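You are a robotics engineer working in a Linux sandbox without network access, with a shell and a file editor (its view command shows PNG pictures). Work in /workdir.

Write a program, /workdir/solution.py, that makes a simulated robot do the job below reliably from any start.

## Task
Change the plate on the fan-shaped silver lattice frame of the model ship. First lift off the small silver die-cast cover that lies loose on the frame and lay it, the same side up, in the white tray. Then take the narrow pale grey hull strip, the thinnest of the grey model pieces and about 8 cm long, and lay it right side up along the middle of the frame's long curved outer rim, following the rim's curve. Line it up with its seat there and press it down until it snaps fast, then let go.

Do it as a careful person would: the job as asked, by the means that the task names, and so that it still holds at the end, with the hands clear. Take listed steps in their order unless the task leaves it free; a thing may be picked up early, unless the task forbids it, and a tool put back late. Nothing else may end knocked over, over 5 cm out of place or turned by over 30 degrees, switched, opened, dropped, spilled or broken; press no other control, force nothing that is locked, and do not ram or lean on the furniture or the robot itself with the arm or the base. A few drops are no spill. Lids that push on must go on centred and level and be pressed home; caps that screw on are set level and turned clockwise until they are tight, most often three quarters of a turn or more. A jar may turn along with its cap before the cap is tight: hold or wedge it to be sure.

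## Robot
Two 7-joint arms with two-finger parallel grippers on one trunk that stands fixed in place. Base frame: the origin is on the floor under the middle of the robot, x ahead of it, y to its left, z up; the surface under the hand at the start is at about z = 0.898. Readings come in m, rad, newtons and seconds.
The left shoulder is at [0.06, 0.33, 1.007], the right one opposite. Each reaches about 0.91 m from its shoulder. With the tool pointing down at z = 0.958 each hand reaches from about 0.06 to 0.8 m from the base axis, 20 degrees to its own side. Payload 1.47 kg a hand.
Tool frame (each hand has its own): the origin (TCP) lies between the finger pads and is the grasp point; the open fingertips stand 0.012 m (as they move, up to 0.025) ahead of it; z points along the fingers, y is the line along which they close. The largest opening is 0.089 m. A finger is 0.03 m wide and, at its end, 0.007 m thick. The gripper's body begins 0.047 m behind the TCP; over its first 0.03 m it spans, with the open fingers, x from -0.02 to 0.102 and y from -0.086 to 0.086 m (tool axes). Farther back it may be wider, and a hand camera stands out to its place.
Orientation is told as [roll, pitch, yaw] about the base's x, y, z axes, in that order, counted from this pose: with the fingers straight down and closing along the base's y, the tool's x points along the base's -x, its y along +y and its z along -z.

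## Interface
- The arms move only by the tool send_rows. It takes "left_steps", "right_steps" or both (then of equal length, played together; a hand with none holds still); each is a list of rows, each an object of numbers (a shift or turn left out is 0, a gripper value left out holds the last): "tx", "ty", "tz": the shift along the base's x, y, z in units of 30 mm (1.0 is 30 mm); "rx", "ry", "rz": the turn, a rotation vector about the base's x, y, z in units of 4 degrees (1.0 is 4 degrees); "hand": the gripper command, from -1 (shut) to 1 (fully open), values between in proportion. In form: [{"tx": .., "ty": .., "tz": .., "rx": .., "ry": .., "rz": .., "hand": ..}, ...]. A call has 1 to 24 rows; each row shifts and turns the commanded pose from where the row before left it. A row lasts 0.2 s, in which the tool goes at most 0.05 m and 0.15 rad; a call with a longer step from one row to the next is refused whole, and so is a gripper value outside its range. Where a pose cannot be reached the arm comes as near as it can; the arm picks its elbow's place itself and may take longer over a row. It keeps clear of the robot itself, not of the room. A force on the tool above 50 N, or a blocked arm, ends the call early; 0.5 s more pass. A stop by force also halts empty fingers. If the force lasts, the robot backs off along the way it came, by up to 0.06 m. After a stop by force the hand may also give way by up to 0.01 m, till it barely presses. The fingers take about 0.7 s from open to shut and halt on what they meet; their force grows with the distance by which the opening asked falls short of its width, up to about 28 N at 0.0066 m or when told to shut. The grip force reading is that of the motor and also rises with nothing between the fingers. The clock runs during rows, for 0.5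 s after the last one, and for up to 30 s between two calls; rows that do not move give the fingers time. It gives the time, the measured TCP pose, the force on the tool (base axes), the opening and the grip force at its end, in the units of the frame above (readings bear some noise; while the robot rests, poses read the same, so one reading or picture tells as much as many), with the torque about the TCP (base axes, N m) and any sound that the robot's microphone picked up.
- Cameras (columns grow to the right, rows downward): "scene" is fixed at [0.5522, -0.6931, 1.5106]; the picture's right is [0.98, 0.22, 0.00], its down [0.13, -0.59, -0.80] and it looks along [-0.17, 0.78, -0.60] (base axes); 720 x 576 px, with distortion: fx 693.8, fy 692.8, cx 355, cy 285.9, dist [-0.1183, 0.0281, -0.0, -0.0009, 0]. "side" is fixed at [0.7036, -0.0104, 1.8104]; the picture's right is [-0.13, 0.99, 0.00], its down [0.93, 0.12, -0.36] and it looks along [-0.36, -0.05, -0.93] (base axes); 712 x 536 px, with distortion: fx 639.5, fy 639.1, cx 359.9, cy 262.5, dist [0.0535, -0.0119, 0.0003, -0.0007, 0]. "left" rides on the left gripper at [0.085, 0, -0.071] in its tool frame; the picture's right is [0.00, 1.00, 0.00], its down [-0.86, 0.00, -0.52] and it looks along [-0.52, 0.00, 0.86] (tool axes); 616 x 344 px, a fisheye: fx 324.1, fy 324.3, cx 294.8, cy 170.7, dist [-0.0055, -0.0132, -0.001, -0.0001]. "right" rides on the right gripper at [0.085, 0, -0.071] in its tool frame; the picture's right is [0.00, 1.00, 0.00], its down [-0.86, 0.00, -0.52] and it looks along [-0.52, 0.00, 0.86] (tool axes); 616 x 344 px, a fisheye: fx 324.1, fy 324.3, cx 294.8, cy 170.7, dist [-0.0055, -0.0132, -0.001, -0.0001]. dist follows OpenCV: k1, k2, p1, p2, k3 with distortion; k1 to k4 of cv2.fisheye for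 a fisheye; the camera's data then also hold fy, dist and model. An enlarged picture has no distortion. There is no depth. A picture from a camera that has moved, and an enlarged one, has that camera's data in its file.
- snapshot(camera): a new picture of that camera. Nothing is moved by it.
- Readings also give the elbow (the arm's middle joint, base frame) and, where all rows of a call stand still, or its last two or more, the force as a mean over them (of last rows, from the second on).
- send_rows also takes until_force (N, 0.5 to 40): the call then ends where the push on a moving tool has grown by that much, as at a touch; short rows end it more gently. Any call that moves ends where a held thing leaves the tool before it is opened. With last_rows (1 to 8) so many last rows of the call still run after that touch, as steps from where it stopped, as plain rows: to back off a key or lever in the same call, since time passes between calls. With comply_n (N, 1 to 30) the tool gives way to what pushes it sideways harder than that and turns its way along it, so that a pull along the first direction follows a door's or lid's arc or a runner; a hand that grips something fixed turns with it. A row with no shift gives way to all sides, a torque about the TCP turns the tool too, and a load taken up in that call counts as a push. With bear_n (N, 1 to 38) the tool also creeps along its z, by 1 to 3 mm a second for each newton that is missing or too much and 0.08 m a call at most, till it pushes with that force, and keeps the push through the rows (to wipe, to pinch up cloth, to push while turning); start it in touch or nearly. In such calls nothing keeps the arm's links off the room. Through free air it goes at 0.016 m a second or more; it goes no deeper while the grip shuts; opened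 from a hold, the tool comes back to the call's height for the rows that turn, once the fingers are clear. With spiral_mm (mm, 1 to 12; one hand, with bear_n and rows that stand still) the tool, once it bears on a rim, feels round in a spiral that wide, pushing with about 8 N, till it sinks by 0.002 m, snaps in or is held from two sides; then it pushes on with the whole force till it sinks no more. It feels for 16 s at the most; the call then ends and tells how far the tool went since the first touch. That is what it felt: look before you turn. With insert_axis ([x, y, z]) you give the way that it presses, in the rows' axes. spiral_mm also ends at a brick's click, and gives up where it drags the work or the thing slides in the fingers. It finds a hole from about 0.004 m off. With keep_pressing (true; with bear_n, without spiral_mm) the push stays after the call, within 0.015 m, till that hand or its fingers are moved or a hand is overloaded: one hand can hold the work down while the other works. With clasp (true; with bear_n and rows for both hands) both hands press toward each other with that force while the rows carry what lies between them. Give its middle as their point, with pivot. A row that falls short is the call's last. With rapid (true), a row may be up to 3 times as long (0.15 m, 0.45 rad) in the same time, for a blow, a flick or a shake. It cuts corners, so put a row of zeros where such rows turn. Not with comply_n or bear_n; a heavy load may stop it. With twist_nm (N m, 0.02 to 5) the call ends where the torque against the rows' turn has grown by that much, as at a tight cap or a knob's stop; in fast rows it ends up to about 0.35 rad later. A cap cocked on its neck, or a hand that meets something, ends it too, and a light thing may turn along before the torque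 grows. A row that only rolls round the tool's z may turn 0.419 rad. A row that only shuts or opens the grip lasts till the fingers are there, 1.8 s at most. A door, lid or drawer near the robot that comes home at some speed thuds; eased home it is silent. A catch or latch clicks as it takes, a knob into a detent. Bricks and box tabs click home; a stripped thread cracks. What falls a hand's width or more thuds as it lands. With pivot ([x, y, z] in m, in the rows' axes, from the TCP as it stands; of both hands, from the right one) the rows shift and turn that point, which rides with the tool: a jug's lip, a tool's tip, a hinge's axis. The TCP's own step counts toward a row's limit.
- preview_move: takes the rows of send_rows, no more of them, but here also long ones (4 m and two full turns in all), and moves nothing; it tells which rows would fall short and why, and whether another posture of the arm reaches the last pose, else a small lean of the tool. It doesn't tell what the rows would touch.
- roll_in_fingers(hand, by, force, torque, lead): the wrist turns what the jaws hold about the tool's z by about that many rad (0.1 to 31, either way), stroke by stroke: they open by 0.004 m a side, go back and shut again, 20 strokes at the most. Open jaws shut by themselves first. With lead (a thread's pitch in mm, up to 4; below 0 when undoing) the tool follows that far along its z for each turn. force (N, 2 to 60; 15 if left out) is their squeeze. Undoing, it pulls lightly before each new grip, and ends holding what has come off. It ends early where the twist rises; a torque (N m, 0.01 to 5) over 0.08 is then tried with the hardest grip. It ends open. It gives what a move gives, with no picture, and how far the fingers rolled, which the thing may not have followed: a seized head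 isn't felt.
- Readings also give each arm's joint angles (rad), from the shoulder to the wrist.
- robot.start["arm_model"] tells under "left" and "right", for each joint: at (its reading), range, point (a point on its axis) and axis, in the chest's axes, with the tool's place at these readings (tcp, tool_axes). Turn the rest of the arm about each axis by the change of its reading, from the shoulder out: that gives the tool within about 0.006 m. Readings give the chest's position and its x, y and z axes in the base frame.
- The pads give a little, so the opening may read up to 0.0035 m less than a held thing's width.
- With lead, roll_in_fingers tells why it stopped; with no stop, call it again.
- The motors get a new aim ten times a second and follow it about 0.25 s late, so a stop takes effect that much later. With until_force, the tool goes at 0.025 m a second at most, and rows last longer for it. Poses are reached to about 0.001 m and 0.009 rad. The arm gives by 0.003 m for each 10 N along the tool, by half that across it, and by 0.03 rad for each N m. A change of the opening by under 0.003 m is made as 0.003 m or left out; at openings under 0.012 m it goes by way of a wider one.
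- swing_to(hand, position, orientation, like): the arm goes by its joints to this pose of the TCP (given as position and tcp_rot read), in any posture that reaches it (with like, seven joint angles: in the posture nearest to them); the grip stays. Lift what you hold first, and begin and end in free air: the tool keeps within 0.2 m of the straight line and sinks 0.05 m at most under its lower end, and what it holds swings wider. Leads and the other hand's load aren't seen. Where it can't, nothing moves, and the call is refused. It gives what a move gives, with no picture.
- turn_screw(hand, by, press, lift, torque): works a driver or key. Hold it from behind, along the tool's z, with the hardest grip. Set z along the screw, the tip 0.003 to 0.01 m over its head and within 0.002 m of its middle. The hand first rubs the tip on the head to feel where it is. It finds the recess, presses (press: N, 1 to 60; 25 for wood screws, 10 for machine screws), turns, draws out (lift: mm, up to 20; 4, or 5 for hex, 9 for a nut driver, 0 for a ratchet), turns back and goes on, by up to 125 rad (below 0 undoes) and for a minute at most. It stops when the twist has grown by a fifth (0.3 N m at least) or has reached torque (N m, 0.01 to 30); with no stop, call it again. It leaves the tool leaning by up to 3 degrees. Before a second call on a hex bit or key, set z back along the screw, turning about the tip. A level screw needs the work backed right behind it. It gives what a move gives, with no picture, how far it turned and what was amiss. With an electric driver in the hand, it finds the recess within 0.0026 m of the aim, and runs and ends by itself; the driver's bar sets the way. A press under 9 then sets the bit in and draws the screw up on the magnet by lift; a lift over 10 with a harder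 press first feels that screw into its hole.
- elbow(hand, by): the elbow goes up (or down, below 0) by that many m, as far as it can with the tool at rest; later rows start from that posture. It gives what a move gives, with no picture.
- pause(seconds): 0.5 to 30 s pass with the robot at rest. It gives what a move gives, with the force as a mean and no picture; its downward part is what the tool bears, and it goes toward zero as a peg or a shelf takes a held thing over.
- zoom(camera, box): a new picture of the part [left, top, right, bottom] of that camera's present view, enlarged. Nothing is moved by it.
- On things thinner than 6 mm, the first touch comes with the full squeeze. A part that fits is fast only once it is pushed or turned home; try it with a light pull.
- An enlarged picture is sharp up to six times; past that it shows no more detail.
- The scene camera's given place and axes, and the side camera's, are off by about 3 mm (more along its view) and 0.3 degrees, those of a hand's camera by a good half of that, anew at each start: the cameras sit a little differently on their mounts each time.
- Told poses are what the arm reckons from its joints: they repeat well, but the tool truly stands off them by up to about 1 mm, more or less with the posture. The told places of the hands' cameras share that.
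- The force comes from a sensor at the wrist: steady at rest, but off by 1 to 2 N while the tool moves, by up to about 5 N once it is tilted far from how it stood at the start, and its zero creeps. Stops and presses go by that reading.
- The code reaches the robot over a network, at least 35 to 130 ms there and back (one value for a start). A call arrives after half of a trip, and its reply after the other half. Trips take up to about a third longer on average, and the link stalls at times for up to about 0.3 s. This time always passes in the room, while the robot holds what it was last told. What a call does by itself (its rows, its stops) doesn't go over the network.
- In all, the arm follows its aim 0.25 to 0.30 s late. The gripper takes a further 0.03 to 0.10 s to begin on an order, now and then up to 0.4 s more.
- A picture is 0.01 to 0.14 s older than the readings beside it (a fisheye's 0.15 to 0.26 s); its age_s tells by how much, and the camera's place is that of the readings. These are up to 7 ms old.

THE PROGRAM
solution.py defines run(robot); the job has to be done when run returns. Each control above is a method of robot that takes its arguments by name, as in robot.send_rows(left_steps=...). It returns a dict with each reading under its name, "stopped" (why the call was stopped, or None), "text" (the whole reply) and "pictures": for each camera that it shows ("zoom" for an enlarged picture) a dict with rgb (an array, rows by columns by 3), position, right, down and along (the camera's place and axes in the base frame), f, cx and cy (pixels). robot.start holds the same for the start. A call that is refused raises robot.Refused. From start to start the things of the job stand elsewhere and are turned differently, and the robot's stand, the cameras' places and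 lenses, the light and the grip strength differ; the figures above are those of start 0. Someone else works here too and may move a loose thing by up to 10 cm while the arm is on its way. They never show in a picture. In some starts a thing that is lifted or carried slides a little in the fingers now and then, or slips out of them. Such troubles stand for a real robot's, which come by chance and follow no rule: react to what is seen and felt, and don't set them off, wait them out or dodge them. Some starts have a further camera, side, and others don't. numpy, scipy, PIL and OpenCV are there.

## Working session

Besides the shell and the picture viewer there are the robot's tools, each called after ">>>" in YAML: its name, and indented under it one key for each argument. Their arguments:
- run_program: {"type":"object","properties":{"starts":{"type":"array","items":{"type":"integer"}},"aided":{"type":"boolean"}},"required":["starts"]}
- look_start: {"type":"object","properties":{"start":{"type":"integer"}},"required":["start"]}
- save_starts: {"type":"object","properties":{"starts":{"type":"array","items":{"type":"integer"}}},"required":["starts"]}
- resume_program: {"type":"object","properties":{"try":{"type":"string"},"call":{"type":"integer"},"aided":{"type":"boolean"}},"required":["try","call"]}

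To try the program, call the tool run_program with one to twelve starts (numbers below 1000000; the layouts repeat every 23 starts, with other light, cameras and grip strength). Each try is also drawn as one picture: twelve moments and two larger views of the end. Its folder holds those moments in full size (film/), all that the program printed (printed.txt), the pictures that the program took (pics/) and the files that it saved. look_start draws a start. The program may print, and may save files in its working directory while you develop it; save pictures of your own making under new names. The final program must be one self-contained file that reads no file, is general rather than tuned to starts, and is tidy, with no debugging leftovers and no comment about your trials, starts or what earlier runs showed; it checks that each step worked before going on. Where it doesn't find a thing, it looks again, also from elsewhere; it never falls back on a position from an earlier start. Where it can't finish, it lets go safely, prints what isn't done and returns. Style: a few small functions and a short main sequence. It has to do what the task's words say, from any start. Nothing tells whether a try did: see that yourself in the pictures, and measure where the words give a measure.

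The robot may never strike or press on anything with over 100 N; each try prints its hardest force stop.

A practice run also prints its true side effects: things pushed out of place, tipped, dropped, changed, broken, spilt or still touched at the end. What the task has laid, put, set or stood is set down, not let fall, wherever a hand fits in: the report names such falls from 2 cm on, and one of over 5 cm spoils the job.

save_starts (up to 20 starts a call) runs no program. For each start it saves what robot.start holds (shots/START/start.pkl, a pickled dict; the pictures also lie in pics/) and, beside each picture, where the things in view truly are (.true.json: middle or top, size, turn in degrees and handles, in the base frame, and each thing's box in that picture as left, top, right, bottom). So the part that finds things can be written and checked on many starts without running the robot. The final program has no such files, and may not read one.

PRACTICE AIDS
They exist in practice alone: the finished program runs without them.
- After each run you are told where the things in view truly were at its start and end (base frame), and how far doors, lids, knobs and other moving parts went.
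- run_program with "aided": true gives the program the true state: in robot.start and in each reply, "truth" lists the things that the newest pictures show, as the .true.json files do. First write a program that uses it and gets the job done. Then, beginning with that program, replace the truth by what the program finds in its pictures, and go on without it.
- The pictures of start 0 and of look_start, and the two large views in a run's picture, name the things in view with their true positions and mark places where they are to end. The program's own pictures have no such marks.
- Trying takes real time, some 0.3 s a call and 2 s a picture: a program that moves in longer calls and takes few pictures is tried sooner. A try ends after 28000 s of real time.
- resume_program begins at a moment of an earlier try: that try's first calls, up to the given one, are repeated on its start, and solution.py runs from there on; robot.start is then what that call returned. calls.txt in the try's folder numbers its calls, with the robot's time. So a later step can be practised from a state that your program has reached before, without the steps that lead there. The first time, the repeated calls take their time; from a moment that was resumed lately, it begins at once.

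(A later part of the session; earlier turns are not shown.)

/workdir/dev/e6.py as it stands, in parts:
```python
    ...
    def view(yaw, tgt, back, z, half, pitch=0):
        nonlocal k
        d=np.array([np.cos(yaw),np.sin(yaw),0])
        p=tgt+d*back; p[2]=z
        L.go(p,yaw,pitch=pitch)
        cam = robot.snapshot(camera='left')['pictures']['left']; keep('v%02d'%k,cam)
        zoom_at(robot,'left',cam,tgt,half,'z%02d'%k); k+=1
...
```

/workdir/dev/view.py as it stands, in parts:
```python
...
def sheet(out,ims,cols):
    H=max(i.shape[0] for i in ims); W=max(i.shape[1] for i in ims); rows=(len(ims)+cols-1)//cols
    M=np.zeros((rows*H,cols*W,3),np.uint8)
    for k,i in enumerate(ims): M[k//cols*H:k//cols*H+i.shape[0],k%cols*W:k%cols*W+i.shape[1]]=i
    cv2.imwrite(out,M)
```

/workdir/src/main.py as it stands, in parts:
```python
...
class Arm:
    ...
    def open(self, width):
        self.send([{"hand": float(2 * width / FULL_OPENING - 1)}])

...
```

```bash
cd /workdir && cat src/a_vision.py && cat src/b_arm.py
```

```text
"""Moves the die-cast cover from the ship frame into the tray, then snaps the hull strip onto the rim.

Lengths are in metres and angles in radians, except for the outlines, which are in millimetres.
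A pose is a 4 x 4 matrix in the base frame; the origin of each thing lies on its top face.
"""
import cv2
import numpy as np
from scipy.ndimage import gaussian_filter1d, map_coordinates, maximum_filter
from scipy.spatial.transform import Rotation

MM = 0.001
TABLE_Z = 0.898
WORK_CENTRE, WORK_RADIUS = (0.5, 0.0), 0.45
FULL_OPENING = 0.0887
FINGER_LENGTH = 0.025        # from the TCP to the tips of nearly shut fingers
CARRY_Z = TABLE_Z + 0.044    # the TCP's height at which the held strip clears the frame and its screws
UPRIGHT_REACH = 0.675        # from the shoulder, with the fingers straight down


# ---------------------------------------------------------------- poses

def pose_at(position, yaw=0.0):
    pose = np.eye(4)
    pose[:3, :3] = Rotation.from_euler("z", yaw).as_matrix()
    pose[:3, 3] = position
    return pose


def at_height(pose, z):
    return pose_at((0, 0, z - pose[2, 3])) @ pose


def yaw_of(pose):
    return np.arctan2(pose[1, 0], pose[0, 0])


def wrap(angle, around=0.0):
    return (angle - around + np.pi) % (2 * np.pi) - np.pi + around


def distance(a, b):
    """The horizontal distance between two poses."""
    return np.linalg.norm(a[:2, 3] - b[:2, 3])


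def level(pose):
    return pose_at(pose[:3, 3], yaw_of(pose))


HALF_TURN = pose_at((0, 0, 0), np.pi)


# ---------------------------------------------------------------- shapes

class Shape:
    """A thing's top face: counter-clockwise polygons, and points with outward normals along their edges.

    All in millimetres: its height over the table, the cell size at which it is searched for,
    the spacing of the points, and the width of its edges.
    """

    def __init__(self, name, polygons, height, cell, spacing, edge):
        self.name, self.height, self.cell, self.edge = name, height * MM, cell * MM, edge * MM
        polygons = [np.array(p, np.float32) for p in polygons]
        edges = []
        for polygon in polygons:
            for a, b in zip(polygon, np.roll(polygon, -1, axis=0)):
                count = max(1, round(np.linalg.norm(b - a) / spacing))
                normal = np.array([b[1] - a[1], a[0] - b[0]]) / np.linalg.norm(b - a)
                for share in (np.arange(count) + 0.5) / count:
                    point = a + share * (b - a)
                    outside = tuple(map(float, point + 3 * normal))
                    if all(cv2.pointPolygonTest(p, outside, True) < -2.5 for p in polygons):
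                        edges.append([*point * MM, 0, *normal, 0])
        self.points, self.normals = np.hsplit(np.array(edges), 2)
        self.polygons = [p * MM for p in polygons]


def bar(a, b, width):
    side = np.array([b[1] - a[1], a[0] - b[0]]) / np.linalg.norm(b - a) * width / 2
    return [a + side, b + side, b - side, a - side]


def lattice():
    """The frame's spokes and arcs; the origin is the middle of the outer rim, x points outward."""
    radii, arc_widths = (114.4, 169.1, 224.0, 278.8), (6.4, 6.5, 6.8, 6.9)

    def node(radius, degrees):
        return radius * np.array([np.cos(np.radians(degrees)), np.sin(np.radians(degrees))]) - (radii[-1], 0)

    spokes = [bar(node(radii[0], a), node(radii[-1], a), 7.5) for a in range(-30, 31, 15)]
    return spokes + [bar(node(r, a), node(r, a + 10), width)
                     for r, width in zip(radii, arc_widths) for a in range(-30, 30, 10)]


FRAME = Shape("frame", lattice(), height=9, cell=3, spacing=3, edge=1)
TRAY = Shape("tray", [[(60, -72), (60, 72), (52, 80), (-52, 80), (-60, 72), (-60, -72), (-52, -80), (52, -80)]],
             height=22, cell=4, spacing=4, edge=4)
COVER = Shape("cover", [[(-13.2, -44), (8.6, -39.7), (13.5, -18.5), (11.5, 20.5), (3.5, 39.3), (-13.2, 43.3)]],
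              height=19.5, cell=2, spacing=1.5, edge=2.5)
STRIP = Shape("strip", [[(3.7, -40.25), (3.43, -30.6), (3.18, -22.6), (2.95, -12.7), (2.83, -2.7), (2.76, 7.2),
                         (2.64, 17.2), (2.49, 25.1), (2.29, 33.85), (-5.54, 31.65), (-5.87, 26.1), (-6.2, 21.1),
                         (-6.53, 15.2), (-6.72, 9.2), (-6.8, 3.2), (-6.8, -2.7), (-6.69, -8.7), (-6.39, -14.7),
                         (-5.93, -19.7), (-5.26, -24.6), (-4.51, -29.6), (-3.73, -34.6)]],
              height=3.3, cell=1.5, spacing=0.7, edge=1)
SEAT = pose_at((-2.9 * MM, 1.9 * MM, 3.0 * MM))      # the fitted strip, seen from the frame


# ---------------------------------------------------------------- seeing

def project(picture, points):
    """The pixels (column, row) at which points of the base frame appear."""
    rays = (points - picture["position"]) @ np.array([picture[k] for k in ("right", "down", "along")]).T
    a, b = np.moveaxis(rays[..., :2] / np.maximum(rays[..., 2:], 1e-6), -1, 0)
    k, r2 = picture.get("dist"), a * a + b * b
    if picture.get("model") == "fisheye":
        angle = np.arctan(np.sqrt(r2))
        scale = angle * np.polyval([*k[::-1], 1], angle ** 2) / np.sqrt(r2 + 1e-18)
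        a, b = a * scale, b * scale
    elif k is not None:
        scale = np.polyval([k[4], k[1], k[0], 1], np.minimum(r2, 2))
        a, b = (a * scale + 2 * k[2] * a * b + k[3] * (r2 + 2 * a * a),
                b * scale + 2 * k[3] * a * b + k[2] * (r2 + 2 * b * b))
    return np.stack([picture["cx"] + picture["f"] * a, picture["cy"] + picture.get("fy", picture["f"]) * b], -1)


def brightness(picture, points):
    """The grey values at which points of the base frame appear; NaN outside the picture."""
    if "grey" not in picture:
        picture["grey"] = picture["rgb"].mean(axis=2)
    pixels = project(picture, points)
    return map_coordinates(picture["grey"], [pixels[..., 1], pixels[..., 0]], order=1, cval=np.nan)


def edge_offsets(picture, points, normals, reach, blur):
    """How far along each normal the picture turns from bright to dark, and where it does so clearly."""
    steps = np.linspace(-reach, reach, 41)
    step, row = steps[1] - steps[0], np.arange(len(points))
    profiles = brightness(picture, points[:, None] + steps[:, None] * normals[:, None])
    seen, profiles = np.isfinite(profiles).all(axis=1), np.nan_to_num(profiles)
    slopes = -gaussian_filter1d(profiles, max(1.2, blur / step), axis=1, order=1, mode="nearest")
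    peak = slopes[:, 1:-1].argmax(axis=1) + 1
    before, at, after = (slopes[row, peak + i] for i in (-1, 0, 1))
    offsets = steps[peak] + step * np.clip(0.5 * (before - after) / (before - 2 * at + after - 1e-9), -1, 1)
    inner, outer = (profiles[row, np.clip(peak + i, 0, 40)] for i in (-8, 8))
    return offsets, seen & (inner - outer > 4 + 0.1 * inner), seen


def fit(picture, shape, guess, reach, lift=0.01 * MM, tilt=1e-4):
    """Fits the shape's outline to the picture's edges within reach of a guessed pose.

    lift and tilt tell how unsure the guess's height and slope are. Returns the pose and the share
    of the outline in view that lies on edges.
    """
    pose, moved = guess.copy(), np.zeros(6)
    prior = np.diag(1 / np.array([0.05, 0.05, lift, tilt, tilt, 1.0]) ** 2)
    pixel = np.linalg.norm(guess[:3, 3] - picture["position"]) / picture["f"]
    finest = max(shape.edge, 2.5 * pixel)
    for span in np.geomspace(max(reach, finest), finest, 7):
        arms, normals, up = shape.points @ pose[:3, :3].T, shape.normals @ pose[:3, :3].T, pose[:3, 2]
        offsets, clear, seen = edge_offsets(picture, arms + pose[:3, 3], normals, span, 0.7 * pixel)
        rays = arms + pose[:3, 3] - picture["position"]
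        gains = normals - np.outer((normals * rays).sum(axis=1) / (rays @ up), up)
        jacobian, change = np.hstack([gains, np.cross(arms, gains)]), np.zeros(6)
        for tolerance in np.geomspace(span, span / 7, 8):
            weights = clear / (1 + ((offsets - jacobian @ change) / tolerance) ** 2) / (0.5 * span) ** 2
            change = np.linalg.solve(jacobian.T * weights @ jacobian + prior,
                                     jacobian.T @ (weights * offsets) - prior @ moved)
        moved += change
        pose[:3, 3] += change[:3]
        pose[:3, :3] = Rotation.from_rotvec(change[3:]).as_matrix() @ pose[:3, :3]
    on_edge = clear & (np.abs(offsets - jacobian @ change) < 0.3 * finest)
    return pose, on_edge.sum() / max(seen.sum(), 0.5 * len(seen))


def candidates(picture, shape, z, centre, radius, count=4):
    """The poses near centre where a top view of the picture looks most like the shape, with their likeness."""
    axis = np.arange(-radius, radius, shape.cell)
    grid = np.stack(np.broadcast_arrays(centre[0] + axis, centre[1] + axis[:, None], z), axis=-1)
    view = brightness(picture, grid)
    if np.isnan(view).all():
        return []
    view = np.nan_to_num(view, nan=np.nanpercentile(view, 30))
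    view = (view + 3 * (np.indices(view.shape).sum(axis=0) % 2)).astype(np.float32)
    best, best_yaw = np.zeros_like(view), np.zeros_like(view)
    for yaw in np.radians(np.arange(0, 360, 4)):
        corners = [p @ pose_at((0, 0, 0), yaw)[:2, :2].T / shape.cell for p in shape.polygons]
        low = np.floor(np.vstack(corners).min(axis=0)).astype(int) - 4
        size = np.ceil(np.vstack(corners).max(axis=0)).astype(int) + 5 - low
        template = np.zeros(4 * size[::-1], np.uint8)
        for polygon in corners:
            cv2.fillPoly(template, [np.round(4 * (polygon - low) + 1.5).astype(np.int32)], 255)
        template = cv2.resize(template, tuple(size), interpolation=cv2.INTER_AREA).astype(np.float32)
        match = cv2.matchTemplate(view, template, cv2.TM_CCOEFF_NORMED)
        match = cv2.warpAffine(match, np.c_[np.eye(2), -low], view.shape)
        best_yaw[match > best], best = yaw, np.maximum(best, match)
    peaks = np.argwhere((best == maximum_filter(best, 11)) & (best > 0.3))
    peaks = sorted(map(tuple, peaks), key=lambda peak: -best[peak])[:count]
    return [(pose_at(grid[peak], best_yaw[peak]), best[peak]) for peak in peaks]


def find(picture, shape, z, centre=WORK_CENTRE, radius=WORK_RADIUS):
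    """The best pose of the shape in the picture, and a score from 0 to 1."""
    best = None, 0.0
    for guess, likeness in candidates(picture, shape, z, centre, radius):
        for turned in (guess, guess @ HALF_TURN):
            pose, share = fit(picture, shape, turned, 3 * shape.cell, lift=3 * MM, tilt=0.005)
            if share * likeness ** 0.5 > best[1]:
                best = pose, share * likeness ** 0.5
    return best


# ---------------------------------------------------------------- the robot

class Unfinished(Exception):
    """The job can't be carried on."""


class Arm:
    """One arm. Its pose is the TCP's, counted from the fingers pointing down and closing along y."""

    def __init__(self, robot, side, pictures):
        self.robot, self.side, self.pictures, self.reply = robot, side, pictures, robot.start
        self.sign = 1 if side == "left" else -1
        self.mid_yaw = 2.4 * self.sign
        self.shoulder = np.add(robot.start["chest position"], robot.start["arm_model"][side]["point"][0])
        self.first_pose, self.heard = self.pose, ""

    @property
    def pose(self):
        pose = pose_at(self.reply[f"{self.side}_position"])
        pose[:3, :3] = Rotation.from_euler("xyz", self.reply[f"{self.side}_tcp_rot"]).as_matrix()
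        return pose

    @property
    def z(self):
        return self.pose[2, 3]

    @property
    def opening(self):
        return self.reply[f"{self.side}_opening"]

    @property
    def snapped(self):
        """Whether a snap was heard, and no pop of the part coming off again after it."""
        return self.heard.rfind("snap") > self.heard.rfind("pop")

    def stretch(self, pose):
        return np.linalg.norm(pose[:2, 3] - self.shoulder[:2])

    def grip_pose(self, pose, turn=0.0):
        """The upright pose that grips a thing across its width and leaves the wrist room for a later turn."""
        yaw = min((yaw_of(pose) + np.pi / 2, yaw_of(pose) - np.pi / 2),
                  key=lambda y: max(abs(wrap(y - self.mid_yaw)), abs(wrap(y + turn - self.mid_yaw))))
        return pose_at(pose[:3, 3], yaw)

    def send(self, rows, **options):
        self.pictures.clear()
        self.reply = self.robot.send_rows(**{f"{self.side}_steps": rows}, **options)
        self.heard += str(self.reply.get("heard", ""))
        return self.reply["stopped"]

    def open(self, width):
        self.send([{"hand": float(2 * width / FULL_OPENING - 1)}])

    def move(self, target, step=40 * MM, **options):
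        """Goes straight to a pose, turning the wrist within its range. Returns why it stopped, if it did."""
        ends = self.pose, target
        yaws = [wrap(yaw_of(end), self.mid_yaw) for end in ends]
        leans = [Rotation.from_matrix((end @ pose_at((0, 0, 0), -yaw))[:3, :3]).as_rotvec()
                 for end, yaw in zip(ends, yaws)]
        shift = target[:3, 3] - ends[0][:3, 3]
        angle = abs(yaws[1] - yaws[0]) + np.linalg.norm(leans[1] - leans[0])
        count = 1 + int(max(np.linalg.norm(shift) / step, angle / 0.13))
        path = (Rotation.from_rotvec(np.linspace(*leans, count + 1))
                * Rotation.from_euler("z", np.linspace(*yaws, count + 1)))
        rows = [dict(zip(("tx", "ty", "tz", "rx", "ry", "rz"), map(float, [*shift / count / 0.03, *turn / 4])))
                for turn in (path[1:] * path[:-1].inv()).as_rotvec(degrees=True)]
        for first in range(0, count, 24):
            if self.send(rows[first:first + 24], **options):
                break
        return self.reply["stopped"]

    def rise(self, z, step=40 * MM):
        if self.z < z - 1 * MM:
            self.move(at_height(self.pose, z), step)

    def touch_down(self, tips_z):
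        """Sinks till it meets something, twice over to be sure, at most till the fingertips are at tips_z."""
        last = np.inf
        while last - self.z > 0.7 * MM and self.z > tips_z + FINGER_LENGTH + 0.7 * MM:
            last, drop = self.z, min(self.z - FINGER_LENGTH - tips_z, 24 * MM)
            count = int(np.ceil(0.99 * drop / MM))
            self.send([{"tz": float(-drop / count / 0.03)}] * count, until_force=2.5)

    def let_go(self):
        """Opens the fingers a little and draws them straight up."""
        self.open(self.opening + 9 * MM)
        self.rise(self.z + 15 * MM, 5 * MM)
        self.rise(TABLE_Z + 0.085)

    def put_back(self, place):
        """Sets what it holds down where the hand took it."""
        self.move(at_height(place, max(self.z, place[2, 3] + 15 * MM)), 20 * MM)
        self.touch_down(TABLE_Z - 5 * MM)
        self.let_go()

    def park(self):
        home = pose_at((0.33, 0.45 * self.sign, TABLE_Z + 0.27))
        if distance(self.pose, home) > 0.01:
            self.rise(TABLE_Z + 0.15)
            self.move(home)

    def zoom(self, pose):
        """An enlarged picture of a place, from the hand's camera."""
        view = self.robot.start["pictures"][self.side]
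        centre = project(view, (self.first_pose @ np.linalg.inv(self.pose) @ pose)[:3, 3])
        half = np.array([130, 65])
        centre = np.clip(centre, half, view["rgb"].shape[1::-1] - half)
        box = [int(edge) for edge in (*centre - half, *centre + half)]
        return self.robot.zoom(camera=self.side, box=box)["pictures"]["zoom"]


class Bench:
    """The two arms and the cameras, and the ways of finding things with them."""

    def __init__(self, robot):
        self.robot, self.pictures = robot, dict(robot.start["pictures"])
        self.arms = [Arm(robot, side, self.pictures) for side in ("left", "right")]

    def look(self, camera):
        """The camera's present picture; it is taken anew after any move."""
        if camera not in self.pictures:
            self.pictures[camera] = self.robot.snapshot(camera=camera)["pictures"][camera]
        return self.pictures[camera]

    def nearer_arm(self, *poses):
        """The arm that best reaches all of these poses; the other one is moved out of its way."""
        near, far = sorted(self.arms, key=lambda arm: max(map(arm.stretch, poses)))
        far.park()
        return near

    def search(self, shape):
        """The shape's pose from the camera that shows it best, or None."""
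        finds = [find(self.look(camera), shape, TABLE_Z + shape.height) for camera in self.robot.start["pictures"]]
        pose, score = max(finds, key=lambda found: found[1])
        return level(pose) if score > 0.65 else None

    def locate(self, shape):
        """Searches for the shape, if need be again with the arms out of the way and from other places."""
        pose, places = self.search(shape), [None, (0.4, 0.05), (0.55, -0.1), (0.4, 0.25), (0.3, -0.15)]
        while pose is None:
            if not places:
                raise Unfinished(f"the {shape.name} is nowhere to be seen")
            for arm in self.arms:
                arm.park()
            if place := places.pop(0):
                view = pose_at((*place, TABLE_Z + 0.22))
                self.nearer_arm(view).move(view)
            pose = self.search(shape)
        return pose

    def inspect(self, arm, shape, pose, turn=0.0):
        """Hovers over a thing and measures it from close by, following it if it has been moved.

        Returns its pose, or None if it isn't in view.
        """
        z = TABLE_Z + shape.height
        for _ in range(4):
            arm.rise(z + 0.055)
            arm.move(at_height(arm.grip_pose(pose, turn), z + 0.055))
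            seen, score = find(arm.zoom(pose), shape, z, pose[:2, 3], 0.075)
            if score > 0.45 and distance(seen, pose) < 12 * MM:
                return seen
            if score <= 0.45:
                seen, score = find(self.look(arm.side), shape, z, pose[:2, 3], 0.17)
            if score <= 0.45:
                return None
            pose = seen
        return None
```

```bash
cd /workdir && cat src/c_task.py && cat build.sh dev/tail.py dev/view.py dev/lg.sh && ls runs shots
```

```text
# ---------------------------------------------------------------- the cover

def holds_cover(arm):
    return 18 * MM < arm.opening < 30 * MM


def pick_cover(bench, arm, cover):
    """Grips the cover by its long sides. Tells whether the hand has it."""
    arm.open(44 * MM)
    cover = bench.inspect(arm, COVER, cover)
    if cover is None:
        return False
    arm.move(at_height(arm.grip_pose(cover), TABLE_Z + COVER.height + FINGER_LENGTH + 4 * MM), 10 * MM)
    arm.touch_down(TABLE_Z - 5 * MM)
    arm.rise(arm.z + 3.5 * MM)
    arm.open(0)
    if not holds_cover(arm):
        arm.let_go()
    return holds_cover(arm) and arm.z < TABLE_Z + 0.06


def over_tray(arm, tray):
    """The hand's pose that holds the cover just above the tray's walls, leaning outward if the tray is far off."""
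    hand = at_height(arm.grip_pose(tray), TABLE_Z + TRAY.height + FINGER_LENGTH + 8 * MM)
    outward = np.append(hand[:2, 3] - arm.shoulder[:2], 0) / arm.stretch(hand)
    hand[:3, 3] -= outward * np.clip(arm.stretch(hand) - UPRIGHT_REACH, 0, 12 * MM)
    lean = np.clip((arm.stretch(hand) - UPRIGHT_REACH) / 0.24, 0, 0.45)
    hand[:3, :3] = Rotation.from_rotvec(lean * np.cross(outward, (0, 0, 1))).as_matrix() @ hand[:3, :3]
    hand[:3, 3] += (*FINGER_LENGTH * hand[:2, 2], 25 * MM * lean)
    return hand


def lower_into_tray(bench, arm, tray):
    """Carries the cover to the tray, wherever that is by then, and lowers it. Tells whether it stands on the floor."""
    for _ in range(4):
        above = over_tray(arm, tray)
        arm.rise(above[2, 3], 6 * MM)
        arm.move(above, 20 * MM)
        if not holds_cover(arm):
            return False
        seen, score = find(bench.look(arm.side), TRAY, tray[2, 3], tray[:2, 3], 0.2)
        if score > 0.45 and distance(over_tray(arm, seen), arm.pose) < 8 * MM:
            arm.touch_down(TABLE_Z - 5 * MM)
            if arm.z < above[2, 3] - 16 * MM:
                return True
        tray = seen if score > 0.45 else bench.search(TRAY)
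        if tray is None:
            return False
    return False


def cover_in_tray(bench, arm):
    """Whether the hand's camera shows the cover, darker than the tray, on the tray's floor."""
    picture = bench.look(arm.side)
    tray, score = find(picture, TRAY, TABLE_Z + TRAY.height, arm.pose[:2, 3], 0.2)
    if score < 0.45:
        return False
    cover, score = find({**picture, "grey": 255 - picture["grey"]}, COVER, tray[2, 3] - 6 * MM, tray[:2, 3], 0.09)
    return score > 0.3 and distance(cover, tray) < 45 * MM


def move_cover(bench):
    for _ in range(5):
        cover, tray = bench.locate(COVER), bench.locate(TRAY)
        arm = bench.nearer_arm(cover, tray)
        if not pick_cover(bench, arm, cover):
            continue
        taken_at = arm.pose
        if lower_into_tray(bench, arm, tray) or not holds_cover(arm):
            arm.let_go()
        else:
            arm.rise(TABLE_Z + TRAY.height + FINGER_LENGTH + 8 * MM, 6 * MM)
            arm.put_back(taken_at)
        if cover_in_tray(bench, arm):
            return
    raise Unfinished("the cover is not in the tray")


# ---------------------------------------------------------------- the strip

def holds_strip(arm):
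    return 8.5 * MM < arm.opening < 11.5 * MM


def pick_strip(bench, arm, strip, frame):
    """Grips the strip by its long edges, with the fingertips on the table. Returns its pose in the hand, or None."""
    arm.open(24 * MM)
    strip = bench.inspect(arm, STRIP, strip, yaw_of(frame) - yaw_of(strip))
    if strip is None:
        return None
    hand = arm.grip_pose(strip @ pose_at((-2 * MM, 0, 0)), yaw_of(frame) - yaw_of(strip))
    arm.move(at_height(hand, TABLE_Z + FINGER_LENGTH + 12 * MM), 10 * MM)
    arm.touch_down(TABLE_Z - 10 * MM)
    arm.send([{"tz": -0.6 * MM / 0.03}])
    arm.open(6 * MM)
    if holds_strip(arm):
        return np.linalg.inv(arm.pose) @ strip
    arm.let_go()
    return None


def sight_seat(bench, arm, frame, held):
    """Holds the strip over a dark cell beside its seat and measures both in one picture.

    Returns the frame's pose and the strip's pose in the hand, or None if either can't be seen.
    """
    for _ in range(4):
        view = level(frame @ pose_at((-27 * MM, 0, 0)) @ SEAT @ np.linalg.inv(held))
        arm.rise(CARRY_Z, 4 * MM)
        arm.move(at_height(view, CARRY_Z), 20 * MM)
        if not holds_strip(arm):
            return None
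        seen, share = fit(bench.look(arm.side), FRAME, frame, 20 * MM, lift=4 * MM, tilt=0.005)
        if share > 0.5 and distance(seen, frame) < 6 * MM:
            picture = arm.zoom(arm.pose @ held)
            frame, _ = fit(picture, FRAME, seen, 1.5 * MM, lift=0.1 * MM, tilt=0.001)
            strip, share = fit(picture, STRIP, arm.pose @ held, 6 * MM, lift=2 * MM, tilt=0.003)
            return (frame, np.linalg.inv(arm.pose) @ strip) if share > 0.4 else None
        frame = seen if share > 0.5 else bench.search(FRAME)
        if frame is None:
            return None
    return None


def press_home(arm, goal):
    """Lowers the strip onto its seat and presses, feeling round for the holes if it doesn't snap in."""
    arm.move(at_height(goal, goal[2, 3] + 7 * MM), 10 * MM)
    arm.move(at_height(goal, goal[2, 3] + 4.5 * MM))
    arm.touch_down(goal[2, 3] - FINGER_LENGTH - 4 * MM)
    arm.send([{}] * 4, bear_n=8 if arm.snapped else 14)
    if not arm.snapped:
        arm.send([{}] * 2, bear_n=14, spiral_mm=2)


def strip_on_seat(bench, arm, frame):
    """Whether the hand's camera shows the strip lying where its seat is."""
    frame, _ = fit(bench.look(arm.side), FRAME, frame, 12 * MM, lift=2 * MM, tilt=0.005)
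    strip, share = fit(arm.zoom(frame @ SEAT), STRIP, frame @ SEAT, 1.5 * MM)
    return share > 0.3 and distance(strip, frame @ SEAT) < 1.5 * MM


def seat_strip(bench, arm, frame, held):
    """Snaps the held strip onto the rim and lets go, or else puts it back. Tells whether it sits fast."""
    taken_at, arm.heard = arm.pose, ""
    for _ in range(4):
        sighted = sight_seat(bench, arm, frame, held)
        if sighted is None:
            break
        frame, held = sighted
        press_home(arm, level(frame @ SEAT @ np.linalg.inv(held)))
        if arm.snapped:
            arm.let_go()
            return arm.snapped and strip_on_seat(bench, arm, frame)
    if holds_strip(arm):
        arm.rise(CARRY_Z, 4 * MM)
        arm.put_back(taken_at)
    else:
        arm.let_go()
    return False


def mount_strip(bench):
    for _ in range(5):
        strip, frame = bench.locate(STRIP), bench.locate(FRAME)
        arm = bench.nearer_arm(strip, frame)
        held = pick_strip(bench, arm, strip, frame)
        if held is not None and seat_strip(bench, arm, frame, held):
            return
        if arm.snapped:
            break
    raise Unfinished("the strip is not fast on the rim")


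def run(robot):
    bench = Bench(robot)
    try:
        move_cover(bench)
        mount_strip(bench)
    except Unfinished as trouble:
        print("Not done:", trouble)
    for arm in bench.arms:
        arm.park()
#!/bin/sh
cd /workdir
cat src/a_vision.py src/b_arm.py src/c_task.py > src/main.py
if [ "$1" = final ]; then cp src/main.py solution.py; else cat src/main.py dev/tail.py $1 > solution.py; fi
python3 -m py_compile solution.py && wc -l solution.py


# ======================================================== dev logging
import sys as _sys
def _fmt(p):
    return 'None' if p is None else '(%.1f %.1f %.1f | %.2f %.2f %.2f)' % (*(p[:3,3]*1000), *Rotation.from_matrix(p[:3,:3]).as_euler('xyz',degrees=True))
_N=[0]; _SEEN={}
class _Spy:
    def __init__(s, r): s.r=r; s.start=r.start; s.Refused=r.Refused; s.tr(r.start)
    def tr(s, r):
        for t in r.get('truth', []):
            if t['name'] in ('narrow hull strip','die-cast hull cover','metal ship frame','parts tray'):
                v=(t.get('centre',t.get('top')),t.get('yaw'),t.get('tilt'))
                if t['name']=='parts tray': v=(v[0][:2],v[1])
                if _SEEN.get(t['name'])!=v: _SEEN[t['name']]=v; print('      TRUE',t['name'],v)
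    def __getattr__(s, name):
        def call(**kw):
            r=getattr(s.r,name)(**kw); _N[0]+=1
            who=[f.f_code.co_name for f in (_sys._getframe(i) for i in range(1,4))]
            if name=='send_rows':
                side='left' if 'left_steps' in kw else 'right'
                o={k:v for k,v in kw.items() if not k.endswith('_steps')}
                print('%3d %5.1f %s %s n=%d %s p=%s rot=%s F=%s op=%.1f g=%.0f %s %s'%(_N[0],r['clock'],side[0].upper(),'<'.join(who[1:]),len(kw[side+'_steps']),o or '',
                    np.round(np.array(r[side+'_position'])*1000,1).tolist(),np.round(np.degrees(r[side+'_tcp_rot']),1).tolist(),r[side+'_contact_force'],r[side+'_opening']*1000,r[side+'_grip_force'],
                    ('STOP '+r['stopped'].split('): ')[-1][:(14 if 'changed by as much' in r['stopped'] else 120)]) if r['stopped'] else '',{k:v for k,v in r.items() if 'heard' in k or 'went' in k or 'short' in k} or ''))
            else: print('%3d %s %s'%(_N[0],name,kw))
            s.tr(r)
            return r
        return call
_fit,_find,_run=fit,find,run
def fit(picture, shape, guess, *a, **k):
    r=_fit(picture, shape, guess, *a, **k)
    if _sys._getframe(1).f_code.co_name not in ('find','<genexpr>','<listcomp>'): print('      fit',shape.name,_fmt(guess),'->',_fmt(r[0]),'%.2f'%r[1])
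    return r
def find(picture, shape, *a, **k):
    r=_find(picture, shape, *a, **k); print('      find',shape.name,_fmt(r[0]),'%.2f'%r[1]); return r
def run(robot):
    import io, contextlib, traceback
    buf=io.StringIO()
    try:
        with contextlib.redirect_stdout(buf): _run(_Spy(robot))
    finally:
        open('log.txt','w').write(buf.getvalue())
        for l in buf.getvalue().splitlines():
            if l.startswith('Not done'): print(l)
import json,sys,glob,os
exec(open('/workdir/src/main.py').read())
def load(p):
    c=json.load(open(p.replace('.png','.json')))
    for k in ['position','right','down','along','dist']:
        if k in c: c[k]=np.array(c[k])
    c['rgb']=cv2.imread(p)[...,::-1].copy(); return c
def fmt(p):
    return 'None' if p is None else '(%.2f %.2f %.2f | %.2f %.2f %.2f)' % (*(p[:3,3]*1000), *Rotation.from_matrix(p[:3,:3]).as_euler('xyz',degrees=True))
def draw(pic,*pairs,scale=1):
    im=cv2.resize(pic['rgb'][...,::-1].copy(),None,fx=scale,fy=scale,interpolation=cv2.INTER_CUBIC)
    for shape,pose in pairs:
        if pose is None: continue
        P=shape.points@pose[:3,:3].T+pose[:3,3]; N=shape.normals@pose[:3,:3].T
        pixel=np.linalg.norm(pose[:3,3]-pic['position'])/pic['f']; fin=max(1e-3,2.5*pixel)
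        off,clear,seen=edge_offsets(pic,P,N,fin,0.7*pixel)
        for (u,v),o,c in zip(project(pic,P),off,clear):
            if abs(u)<5000 and abs(v)<5000: cv2.circle(im,(int(((u+.5)*scale-.5)*16),int(((v+.5)*scale-.5)*16)),16,(0,255,0) if c and abs(o)<0.3*fin else (0,0,255),-1,cv2.LINE_AA,4)
    return im
def sheet(out,ims,cols):
    H=max(i.shape[0] for i in ims); W=max(i.shape[1] for i in ims); rows=(len(ims)+cols-1)//cols
    M=np.zeros((rows*H,cols*W,3),np.uint8)
    for k,i in enumerate(ims): M[k//cols*H:k//cols*H+i.shape[0],k%cols*W:k%cols*W+i.shape[1]]=i
    cv2.imwrite(out,M)
#!/bin/sh
# compact log
sed -e 's/send<//' -e 's/  */ /g' -e 's/die-cast hull //; s/narrow hull //; s/metal ship //; s/parts //' -e "s/{'until_force': 2.5}//" -e 's/the force on t//' -e 's/, /,/g' runs/$1/log.txt | cut -c1-220
runs:
002_start0
003_start0
004_start0
005_start0
006_start0
007_start0
008_start0
009_start0
010_start0
011_start0
012_start0
013_start0
014_start0
015_start1
015_start2
015_start3
015_start4

shots:
0
1
10
11
2
3
4
5
6
7
8
9
```

View /workdir/start0/pics/000_scene.png

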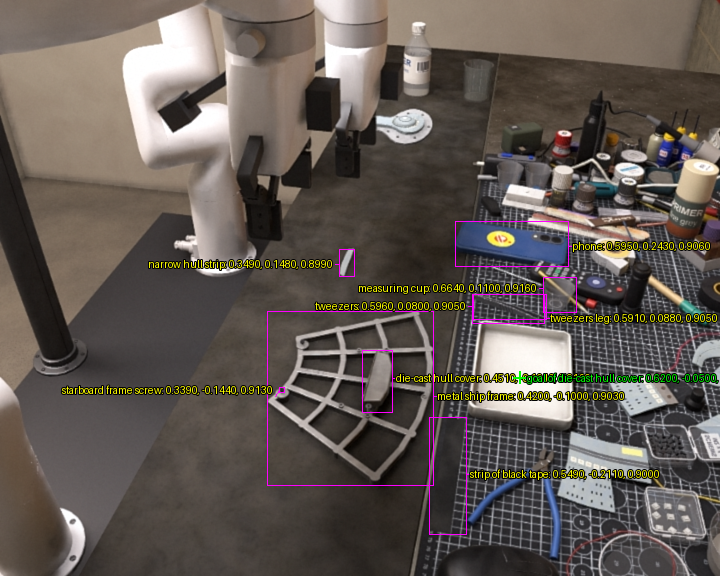

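```bash
cd /workdir && dev/lg.sh 015_start4 | tail -n +13; ls runs/015_start4 runs/015_start4/pics; cat shots/0/pics/*scene.true.json | head -c 3000
```

```text
 1 5.2 L move n=9 p=[329.6,448.8,1168.6] rot=[0.0,-0.1,0.0] F=[0.1,0.2,0.0] op=88.9 g=0 
 2 6.5 R open n=1 p=[363.6,-146.6,1125.0] rot=[-0.1,0.0,-0.1] F=[-0.6,-0.6,0.5] op=44.1 g=0 
 3 9.7 R move n=13 p=[419.4,-163.0,972.7] rot=[-0.2,0.1,-89.9] F=[-0.4,-0.3,0.3] op=44.1 g=0 
 4 zoom {'camera': 'right','box': [163,128,423,258]}
 find cover (419.1 -154.7 923.9 | 0.02 0.00 -0.08) 0.58
 5 11.1 R move n=3 p=[419.5,-155.0,946.4] rot=[0.3,-0.3,-90.3] F=[0.0,-0.2,-0.1] op=44.1 g=0 
 6 15.5 R touch_down n=24  p=[420.1,-155.2,930.1] rot=[0.3,-0.3,-90.3] F=[0.1,-0.3,0.7] op=44.1 g=0 STOP  
 7 16.6 R touch_down n=12  p=[419.9,-154.9,930.1] rot=[0.3,-0.3,-90.3] F=[0.0,-0.2,0.4] op=44.1 g=0 STOP  
 8 17.4 R move n=1 p=[418.9,-155.3,933.9] rot=[0.3,-0.2,-90.3] F=[-0.2,-0.3,0.0] op=44.1 g=0 
 9 18.6 R open n=1 p=[419.0,-155.2,933.9] rot=[0.3,-0.2,-90.3] F=[-0.4,-0.4,0.5] op=25.0 g=28 
 TRUE cover ([0.419,-0.161,0.912],-91.0,0)
 10 20.1 R move n=4 p=[419.3,-155.4,953.4] rot=[0.3,-0.2,-90.3] F=[-0.3,-0.3,-0.1] op=25.0 g=28 
 TRUE cover ([0.419,-0.161,0.932],-91.0,0)
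 11 23.6 R move n=15 p=[660.5,-9.3,952.9] rot=[1.4,0.6,-90.3] F=[-0.2,-0.5,0.4] op=25.0 g=28 
 TRUE cover ([0.661,-0.014,0.931],-91.0,1)
 12 snapshot {'camera': 'right'}
 find tray (668.1 -0.1 920.4 | -0.10 -0.02 -0.17) 0.48
 13 29.3 R touch_down n=24  p=[660.7,-9.1,931.9] rot=[1.3,0.5,-90.3] F=[0.1,0.0,0.7] op=25.0 g=28 STOP  
 TRUE cover ([0.661,-0.014,0.91],-92.0,1)
 14 30.7 R touch_down n=14  p=[660.6,-9.2,931.9] rot=[1.3,0.5,-90.3] F=[0.2,-0.2,0.7] op=25.0 g=28 STOP  
 15 31.7 R open n=1 p=[660.6,-9.2,931.8] rot=[1.3,0.5,-90.3] F=[-0.1,-0.2,0.0] op=33.5 g=0 
 TRUE cover ([0.661,-0.015,0.909],-92.0,0)
 16 33.1 R move n=4 p=[660.8,-9.9,947.1] rot=[1.3,0.5,-90.3] F=[0.1,-0.3,0.4] op=33.5 g=0 
 17 34.7 R move n=1 p=[660.9,-9.1,982.3] rot=[1.3,0.5,-90.3] F=[-0.4,-0.3,0.7] op=33.5 g=0 
 18 snapshot {'camera': 'right'}
 find tray (668.8 -1.4 918.7 | -0.11 0.01 -0.19) 0.56
 find cover (659.3 -7.1 921.2 | -0.07 -0.01 -2.86) 0.33
 19 snapshot {'camera': 'scene'}
 find strip (404.3 207.7 902.1 | 0.06 0.03 -0.36) 0.98
 find strip (353.3 -167.2 900.5 | 0.02 -0.04 88.63) 0.68
 20 snapshot {'camera': 'left'}
 find strip (399.2 199.3 904.0 | -0.04 -0.04 0.01) 0.96
 21 snapshot {'camera': 'side'}
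 find strip (403.7 198.0 901.4 | 0.00 0.00 -0.28) 0.98
 find frame (484.8 -159.0 911.7 | 0.23 0.21 -0.33) 0.82
 find frame (479.2 -159.9 906.4 | -0.25 -0.12 -0.05) 0.62
 find frame None 0.00
 find frame (482.6 -162.2 908.8 | -0.03 0.00 -0.12) 0.33
 22 42.3 R open n=1 p=[661.0,-9.3,983.5] rot=[1.1,0.9,-90.3] F=[-0.1,-0.5,0.2] op=23.8 g=0 
 23 45.5 R move n=9 p=[403.8,196.9,956.6] rot=[0.4,0.0,-90.1] F=[0.0,-0.6,0.5] op=23.8 g=0 
 24 zoom {'camera': 'right','box': [161,122,421,252]}
 find strip (400.2 199.8 899.6 | -0.06 -0.02 -0.20) 0.93
 25 47.0 R move n=3 p=[398.1,199.9,934.5] rot=[0.0,-0.3,-90.1] F=[-0.1,-0.1,0.5] op=23.8 g=0 
 26 50.7 R touch_down n=22  p=[398.7,200.2,922.4] rot=[0.0,-0.3,-90.1] F=[-0.2,-1.1,0.7] op=23.8 g=0 STOP  
 27 52.0 R touch_down n=10  p=[398.8,200.2,922.4] rot=[0.0,-0.3,-90.1] F=[-0.3,-0.8,0.7] op=23.8 g=0 STOP  
 28 52.8 R pick_strip n=1 p=[398.9,200.3,922.3] rot=[0.0,-0.2,-90.1] F=[-0.2,-1.0,1.9] op=23.8 g=0 
 29 54.1 R open n=1 p=[398.6,200.4,922.2] rot=[0.0,-0.1,-90.0] F=[0.1,-0.3,0.7] op=9.7 g=18 
 TRUE strip ([0.398,0.198,0.899],-91.0,0)
 30 55.8 R move n=5 p=[398.6,200.1,941.2] rot=[0.0,-0.1,-90.1] F=[-0.4,-0.5,0.5] op=9.7 g=19 
 TRUE strip ([0.398,0.198,0.918],-91.0,0)
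 31 60.9 R move n=19 p=[453.0,-156.1,941.5] rot=[0.0,-0.1,-90.0] F=[-0.1,-0.2,0.4] op=9.7 g=18 
 TRUE strip ([0.453,-0.158,0.918],-91.0,0)
 32 snapshot {'camera': 'right'}
 fit frame (484.8 -159.0 911.7 | 0.00 0.00 -0.33) -> (477.9 -160.8 905.7 | -0.18 0.04 -0.09) 0.65
 33 62.1 R move n=1 p=[446.4,-158.3,942.1] rot=[-0.3,0.3,-90.0] F=[0.4,-0.5,0.2] op=9.7 g=18 
 TRUE strip ([0.447,-0.16,0.919],-91.0,0)
 34 snapshot {'camera': 'right'}
 TRUE strip ([0.447,-0.16,0.919],-91.0,1)
 fit frame (477.9 -160.8 905.7 | -0.18 0.04 -0.09) -> (478.4 -161.1 905.2 | -0.06 0.17 -0.18) 0.65
 35 zoom {'camera': 'right','box': [166,172,426,302]}
 fit frame (478.4 -161.1 905.2 | -0.06 0.17 -0.18) -> (478.5 -161.3 905.3 | -0.10 0.19 -0.13) 0.38
 fit strip (447.9 -158.8 919.5 | 0.34 0.27 -0.20) -> (446.8 -158.1 919.4 | 0.32 0.27 -1.12) 0.65
 36 63.6 R move n=3 p=[475.2,-160.2,937.9] rot=[-0.2,-0.1,-89.1] F=[0.1,-0.3,0.5] op=9.7 g=18 
 TRUE strip ([0.476,-0.162,0.915],-90.0,0)
 37 64.5 R move n=1 p=[474.9,-158.4,935.8] rot=[0.3,0.2,-89.0] F=[-0.2,-0.5,0.1] op=9.7 g=18 
 TRUE strip ([0.475,-0.161,0.912],-90.0,0)
 38 66.1 R touch_down n=9  p=[475.1,-158.8,933.0] rot=[0.3,0.1,-89.0] F=[0.0,-0.7,1.0] op=9.7 g=18 STOP  
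 TRUE strip ([0.476,-0.161,0.91],-90.0,0)
 39 67.4 R touch_down n=6  p=[475.2,-158.7,933.0] rot=[0.3,0.1,-89.0] F=[-0.5,-0.6,1.6] op=9.7 g=19 STOP  
 40 68.8 R press_home n=4 {'bear_n': 14} p=[475.6,-158.5,932.7] rot=[0.6,0.2,-89.1] F=[-4.9,-2.1,14.5] op=9.7 g=19 
 TRUE strip ([0.476,-0.16,0.91],-90.0,0)
 41 71.9 R press_home n=2 {'bear_n': 14,'spiral_mm': 2} p=[476.2,-157.4,931.6] rot=[0.3,0.2,-89.0] F=[-0.5,-0.8,1.8] op=9.7 g=19 STOP it sank and bears again,or is held from two sides; the commanded pose is now the measu
 TRUE frame ([0.391,-0.159,0.903],-89.0,0)
 TRUE strip ([0.477,-0.16,0.909],-90.0,0)
 42 72.9 R open n=1 p=[476.2,-157.5,931.6] rot=[0.3,0.1,-89.0] F=[0.3,-0.3,0.7] op=18.7 g=0 
 43 74.3 R move n=4 p=[476.0,-157.5,947.1] rot=[0.3,0.2,-89.0] F=[0.1,-0.3,0.7] op=18.7 g=0 
 44 75.1 R move n=1 p=[476.0,-157.9,982.5] rot=[0.3,0.2,-89.0] F=[0.0,-0.2,0.2] op=18.7 g=0 
 45 snapshot {'camera': 'right'}
 fit frame (478.5 -161.3 905.3 | -0.10 0.19 -0.13) -> (479.2 -158.8 906.2 | -0.18 0.07 0.55) 0.78
 46 zoom {'camera': 'right','box': [162,103,422,233]}
 fit strip (476.3 -156.9 909.2 | -0.18 0.07 0.55) -> (477.3 -157.5 909.2 | -0.18 0.07 0.16) 0.98
 47 76.4 R move n=2 p=[476.5,-157.9,1048.5] rot=[0.3,0.2,-89.0] F=[0.1,-0.3,-0.5] op=18.7 g=0 
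 48 79.4 R move n=12 p=[329.4,-449.1,1168.0] rot=[0.1,-0.1,0.1] F=[0.4,-0.1,0.6] op=18.7 g=0 
runs/015_start4:
calls.txt
film
film.png
log.txt
pics
printed.txt
solution.py

runs/015_start4/pics:
000_left.json
000_left.png
000_right.json
000_right.png
000_scene.json
000_scene.png
000_side.json
000_side.png
005_zoom.json
005_zoom.png
016_right.json
016_right.png
024_right.json
024_right.png
025_scene.json
025_scene.png
026_left.json
026_left.png
027_side.json
027_side.png
031_zoom.json
031_zoom.png
042_right.json
042_right.png
044_right.json
044_right.png
045_zoom.json
045_zoom.png
057_right.json
057_right.png
058_zoom.json
058_zoom.png
{"time_s": 0.0, "things": [{"name": "die-cast hull cover", "centre": [0.451, -0.101, 0.912], "size": [0.088, 0.026, 0.011], "yaw": -90.0, "tilt": 0, "foot_top_z": [0.907, 0.918], "box": [362, 350, 392, 412]}, {"name": "parts tray", "top": [0.62, -0.05, 0.903], "size": [0.144, 0.104], "yaw": -90.0}, {"name": "metal ship frame", "centre": [0.42, -0.1, 0.903], "size": [0.289, 0.188, 0.012], "yaw": -90.0, "tilt": 0, "foot_top_z": [0.898, 0.909], "box": [267, 311, 433, 485]}, {"name": "narrow hull strip", "centre": [0.349, 0.148, 0.899], "size": [0.074, 0.01, 0.003], "yaw": -90.0, "tilt": 0, "foot_top_z": [0.897, 0.901], "box": [339, 249, 354, 276]}, {"name": "port frame screw", "centre": [0.339, -0.056, 0.913], "moves": "turns", "axis": [0.0, 0.0, -1.0], "pivot": [0.339, -0.056, 0.912], "now": -0.0, "shut_open": [0.0, 3240.0]}, {"name": "starboard frame screw", "centre": [0.339, -0.144, 0.913], "moves": "turns", "axis": [0.0, 0.0, -1.0], "pivot": [0.339, -0.144, 0.912], "now": -0.0, "shut_open": [0.0, 3240.0], "box": [279, 387, 284, 392]}, {"name": "tweezers", "centre": [0.596, 0.08, 0.905], "size": [0.108, 0.001, 0.01], "yaw": -21.0, "tilt": 1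, "foot_top_z": [0.899, 0.91], "box": [472, 294, 544, 323]}, {"name": "tweezers leg", "centre": [0.591, 0.088, 0.905], "moves": "turns", "axis": [0.01, 0.0, -1.0], "pivot": [0.546, 0.101, 0.904], "now": -0.0, "shut_open": [0.0, 5.0], "box": [473, 294, 546, 319]}, {"name": "phone", "centre": [0.595, 0.243, 0.906], "size": [0.083, 0.172, 0.012], "yaw": -96.0, "tilt": 0, "foot_top_z": [0.9, 0.912], "box": [455, 221, 568, 266]}, {"name": "remote number 9 key", "centre": [0.651, 0.16, 0.917], "handles": [[0.651, 0.16, 0.918]], "moves": "slides", "axis": [0.0, 0.0, -1.0], "now": -0.0, "shut_open": [0.0, 0.001]}, {"name": "remote number 8 key", "centre": [0.654, 0.17, 0.917], "handles": [[0.654, 0.17, 0.918]], "moves": "slides", "axis": [0.0, 0.0, -1.0], "now": -0.0, "shut_open": [0.0, 0.001]}, {"name": "strip of black tape", "centre": [0.549, -0.211, 0.9], "size": [0.156, 0.022, 0.0], "yaw": -90.0, "tilt": 0, "foot_top_z": [0.9, 0.901], "box": [429, 417, 466, 534]}, {"name": "remote number 6 key", "centre": [0.661, 0.157, 0.917], "handles": [[0.661, 0.157, 0.918]], "moves": "slides", "axis": [0.0, 0.0, -1.0], "now": -0.0, "shut_open": [0.0, 0.001]}, {"name": "remote number 7 key", "centre": [0.657, 0.181, 0.917], "handles": [[0.657, 0.181, 0.918]], "moves": "slides", "axis": [0.0, 0.0, -1.0], "now": -0.0, "shut_open": [0.0, 0.001]}, {"name": "measuring cup", "centre": [0.664, 0.11, 0.916], "size": [0.044, 0.043, 0.033], "yaw": -90.0, "tilt": 0, "foot_top_z": [0.9, 0.933], "box": [543, 277, 576, 312]}, {"name": "remote number 5 key", "centre": [0.664, 0.167, 0.917], "handles": [[0.664, 0.167, 0.918]], "moves": "slides", "axis": [0.0, 0.0, -1.0], "now": -0.0, "shut_open": [0.0, 0.001]}]}
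```

```bash
cd /workdir && cat > /tmp/a.py <<'E'
exec(open('/workdir/dev/view.py').read())
ims=[cv2.imread(p) for p in ['runs/015_start4/pics/016_right.png','runs/015_start4/pics/024_right.png','runs/015_start4/pics/042_right.png','runs/015_start4/pics/057_right.png']]
sheet('/tmp/s.png',ims,2)
E
python3 /tmp/a.py
```

```text
(no output)
```

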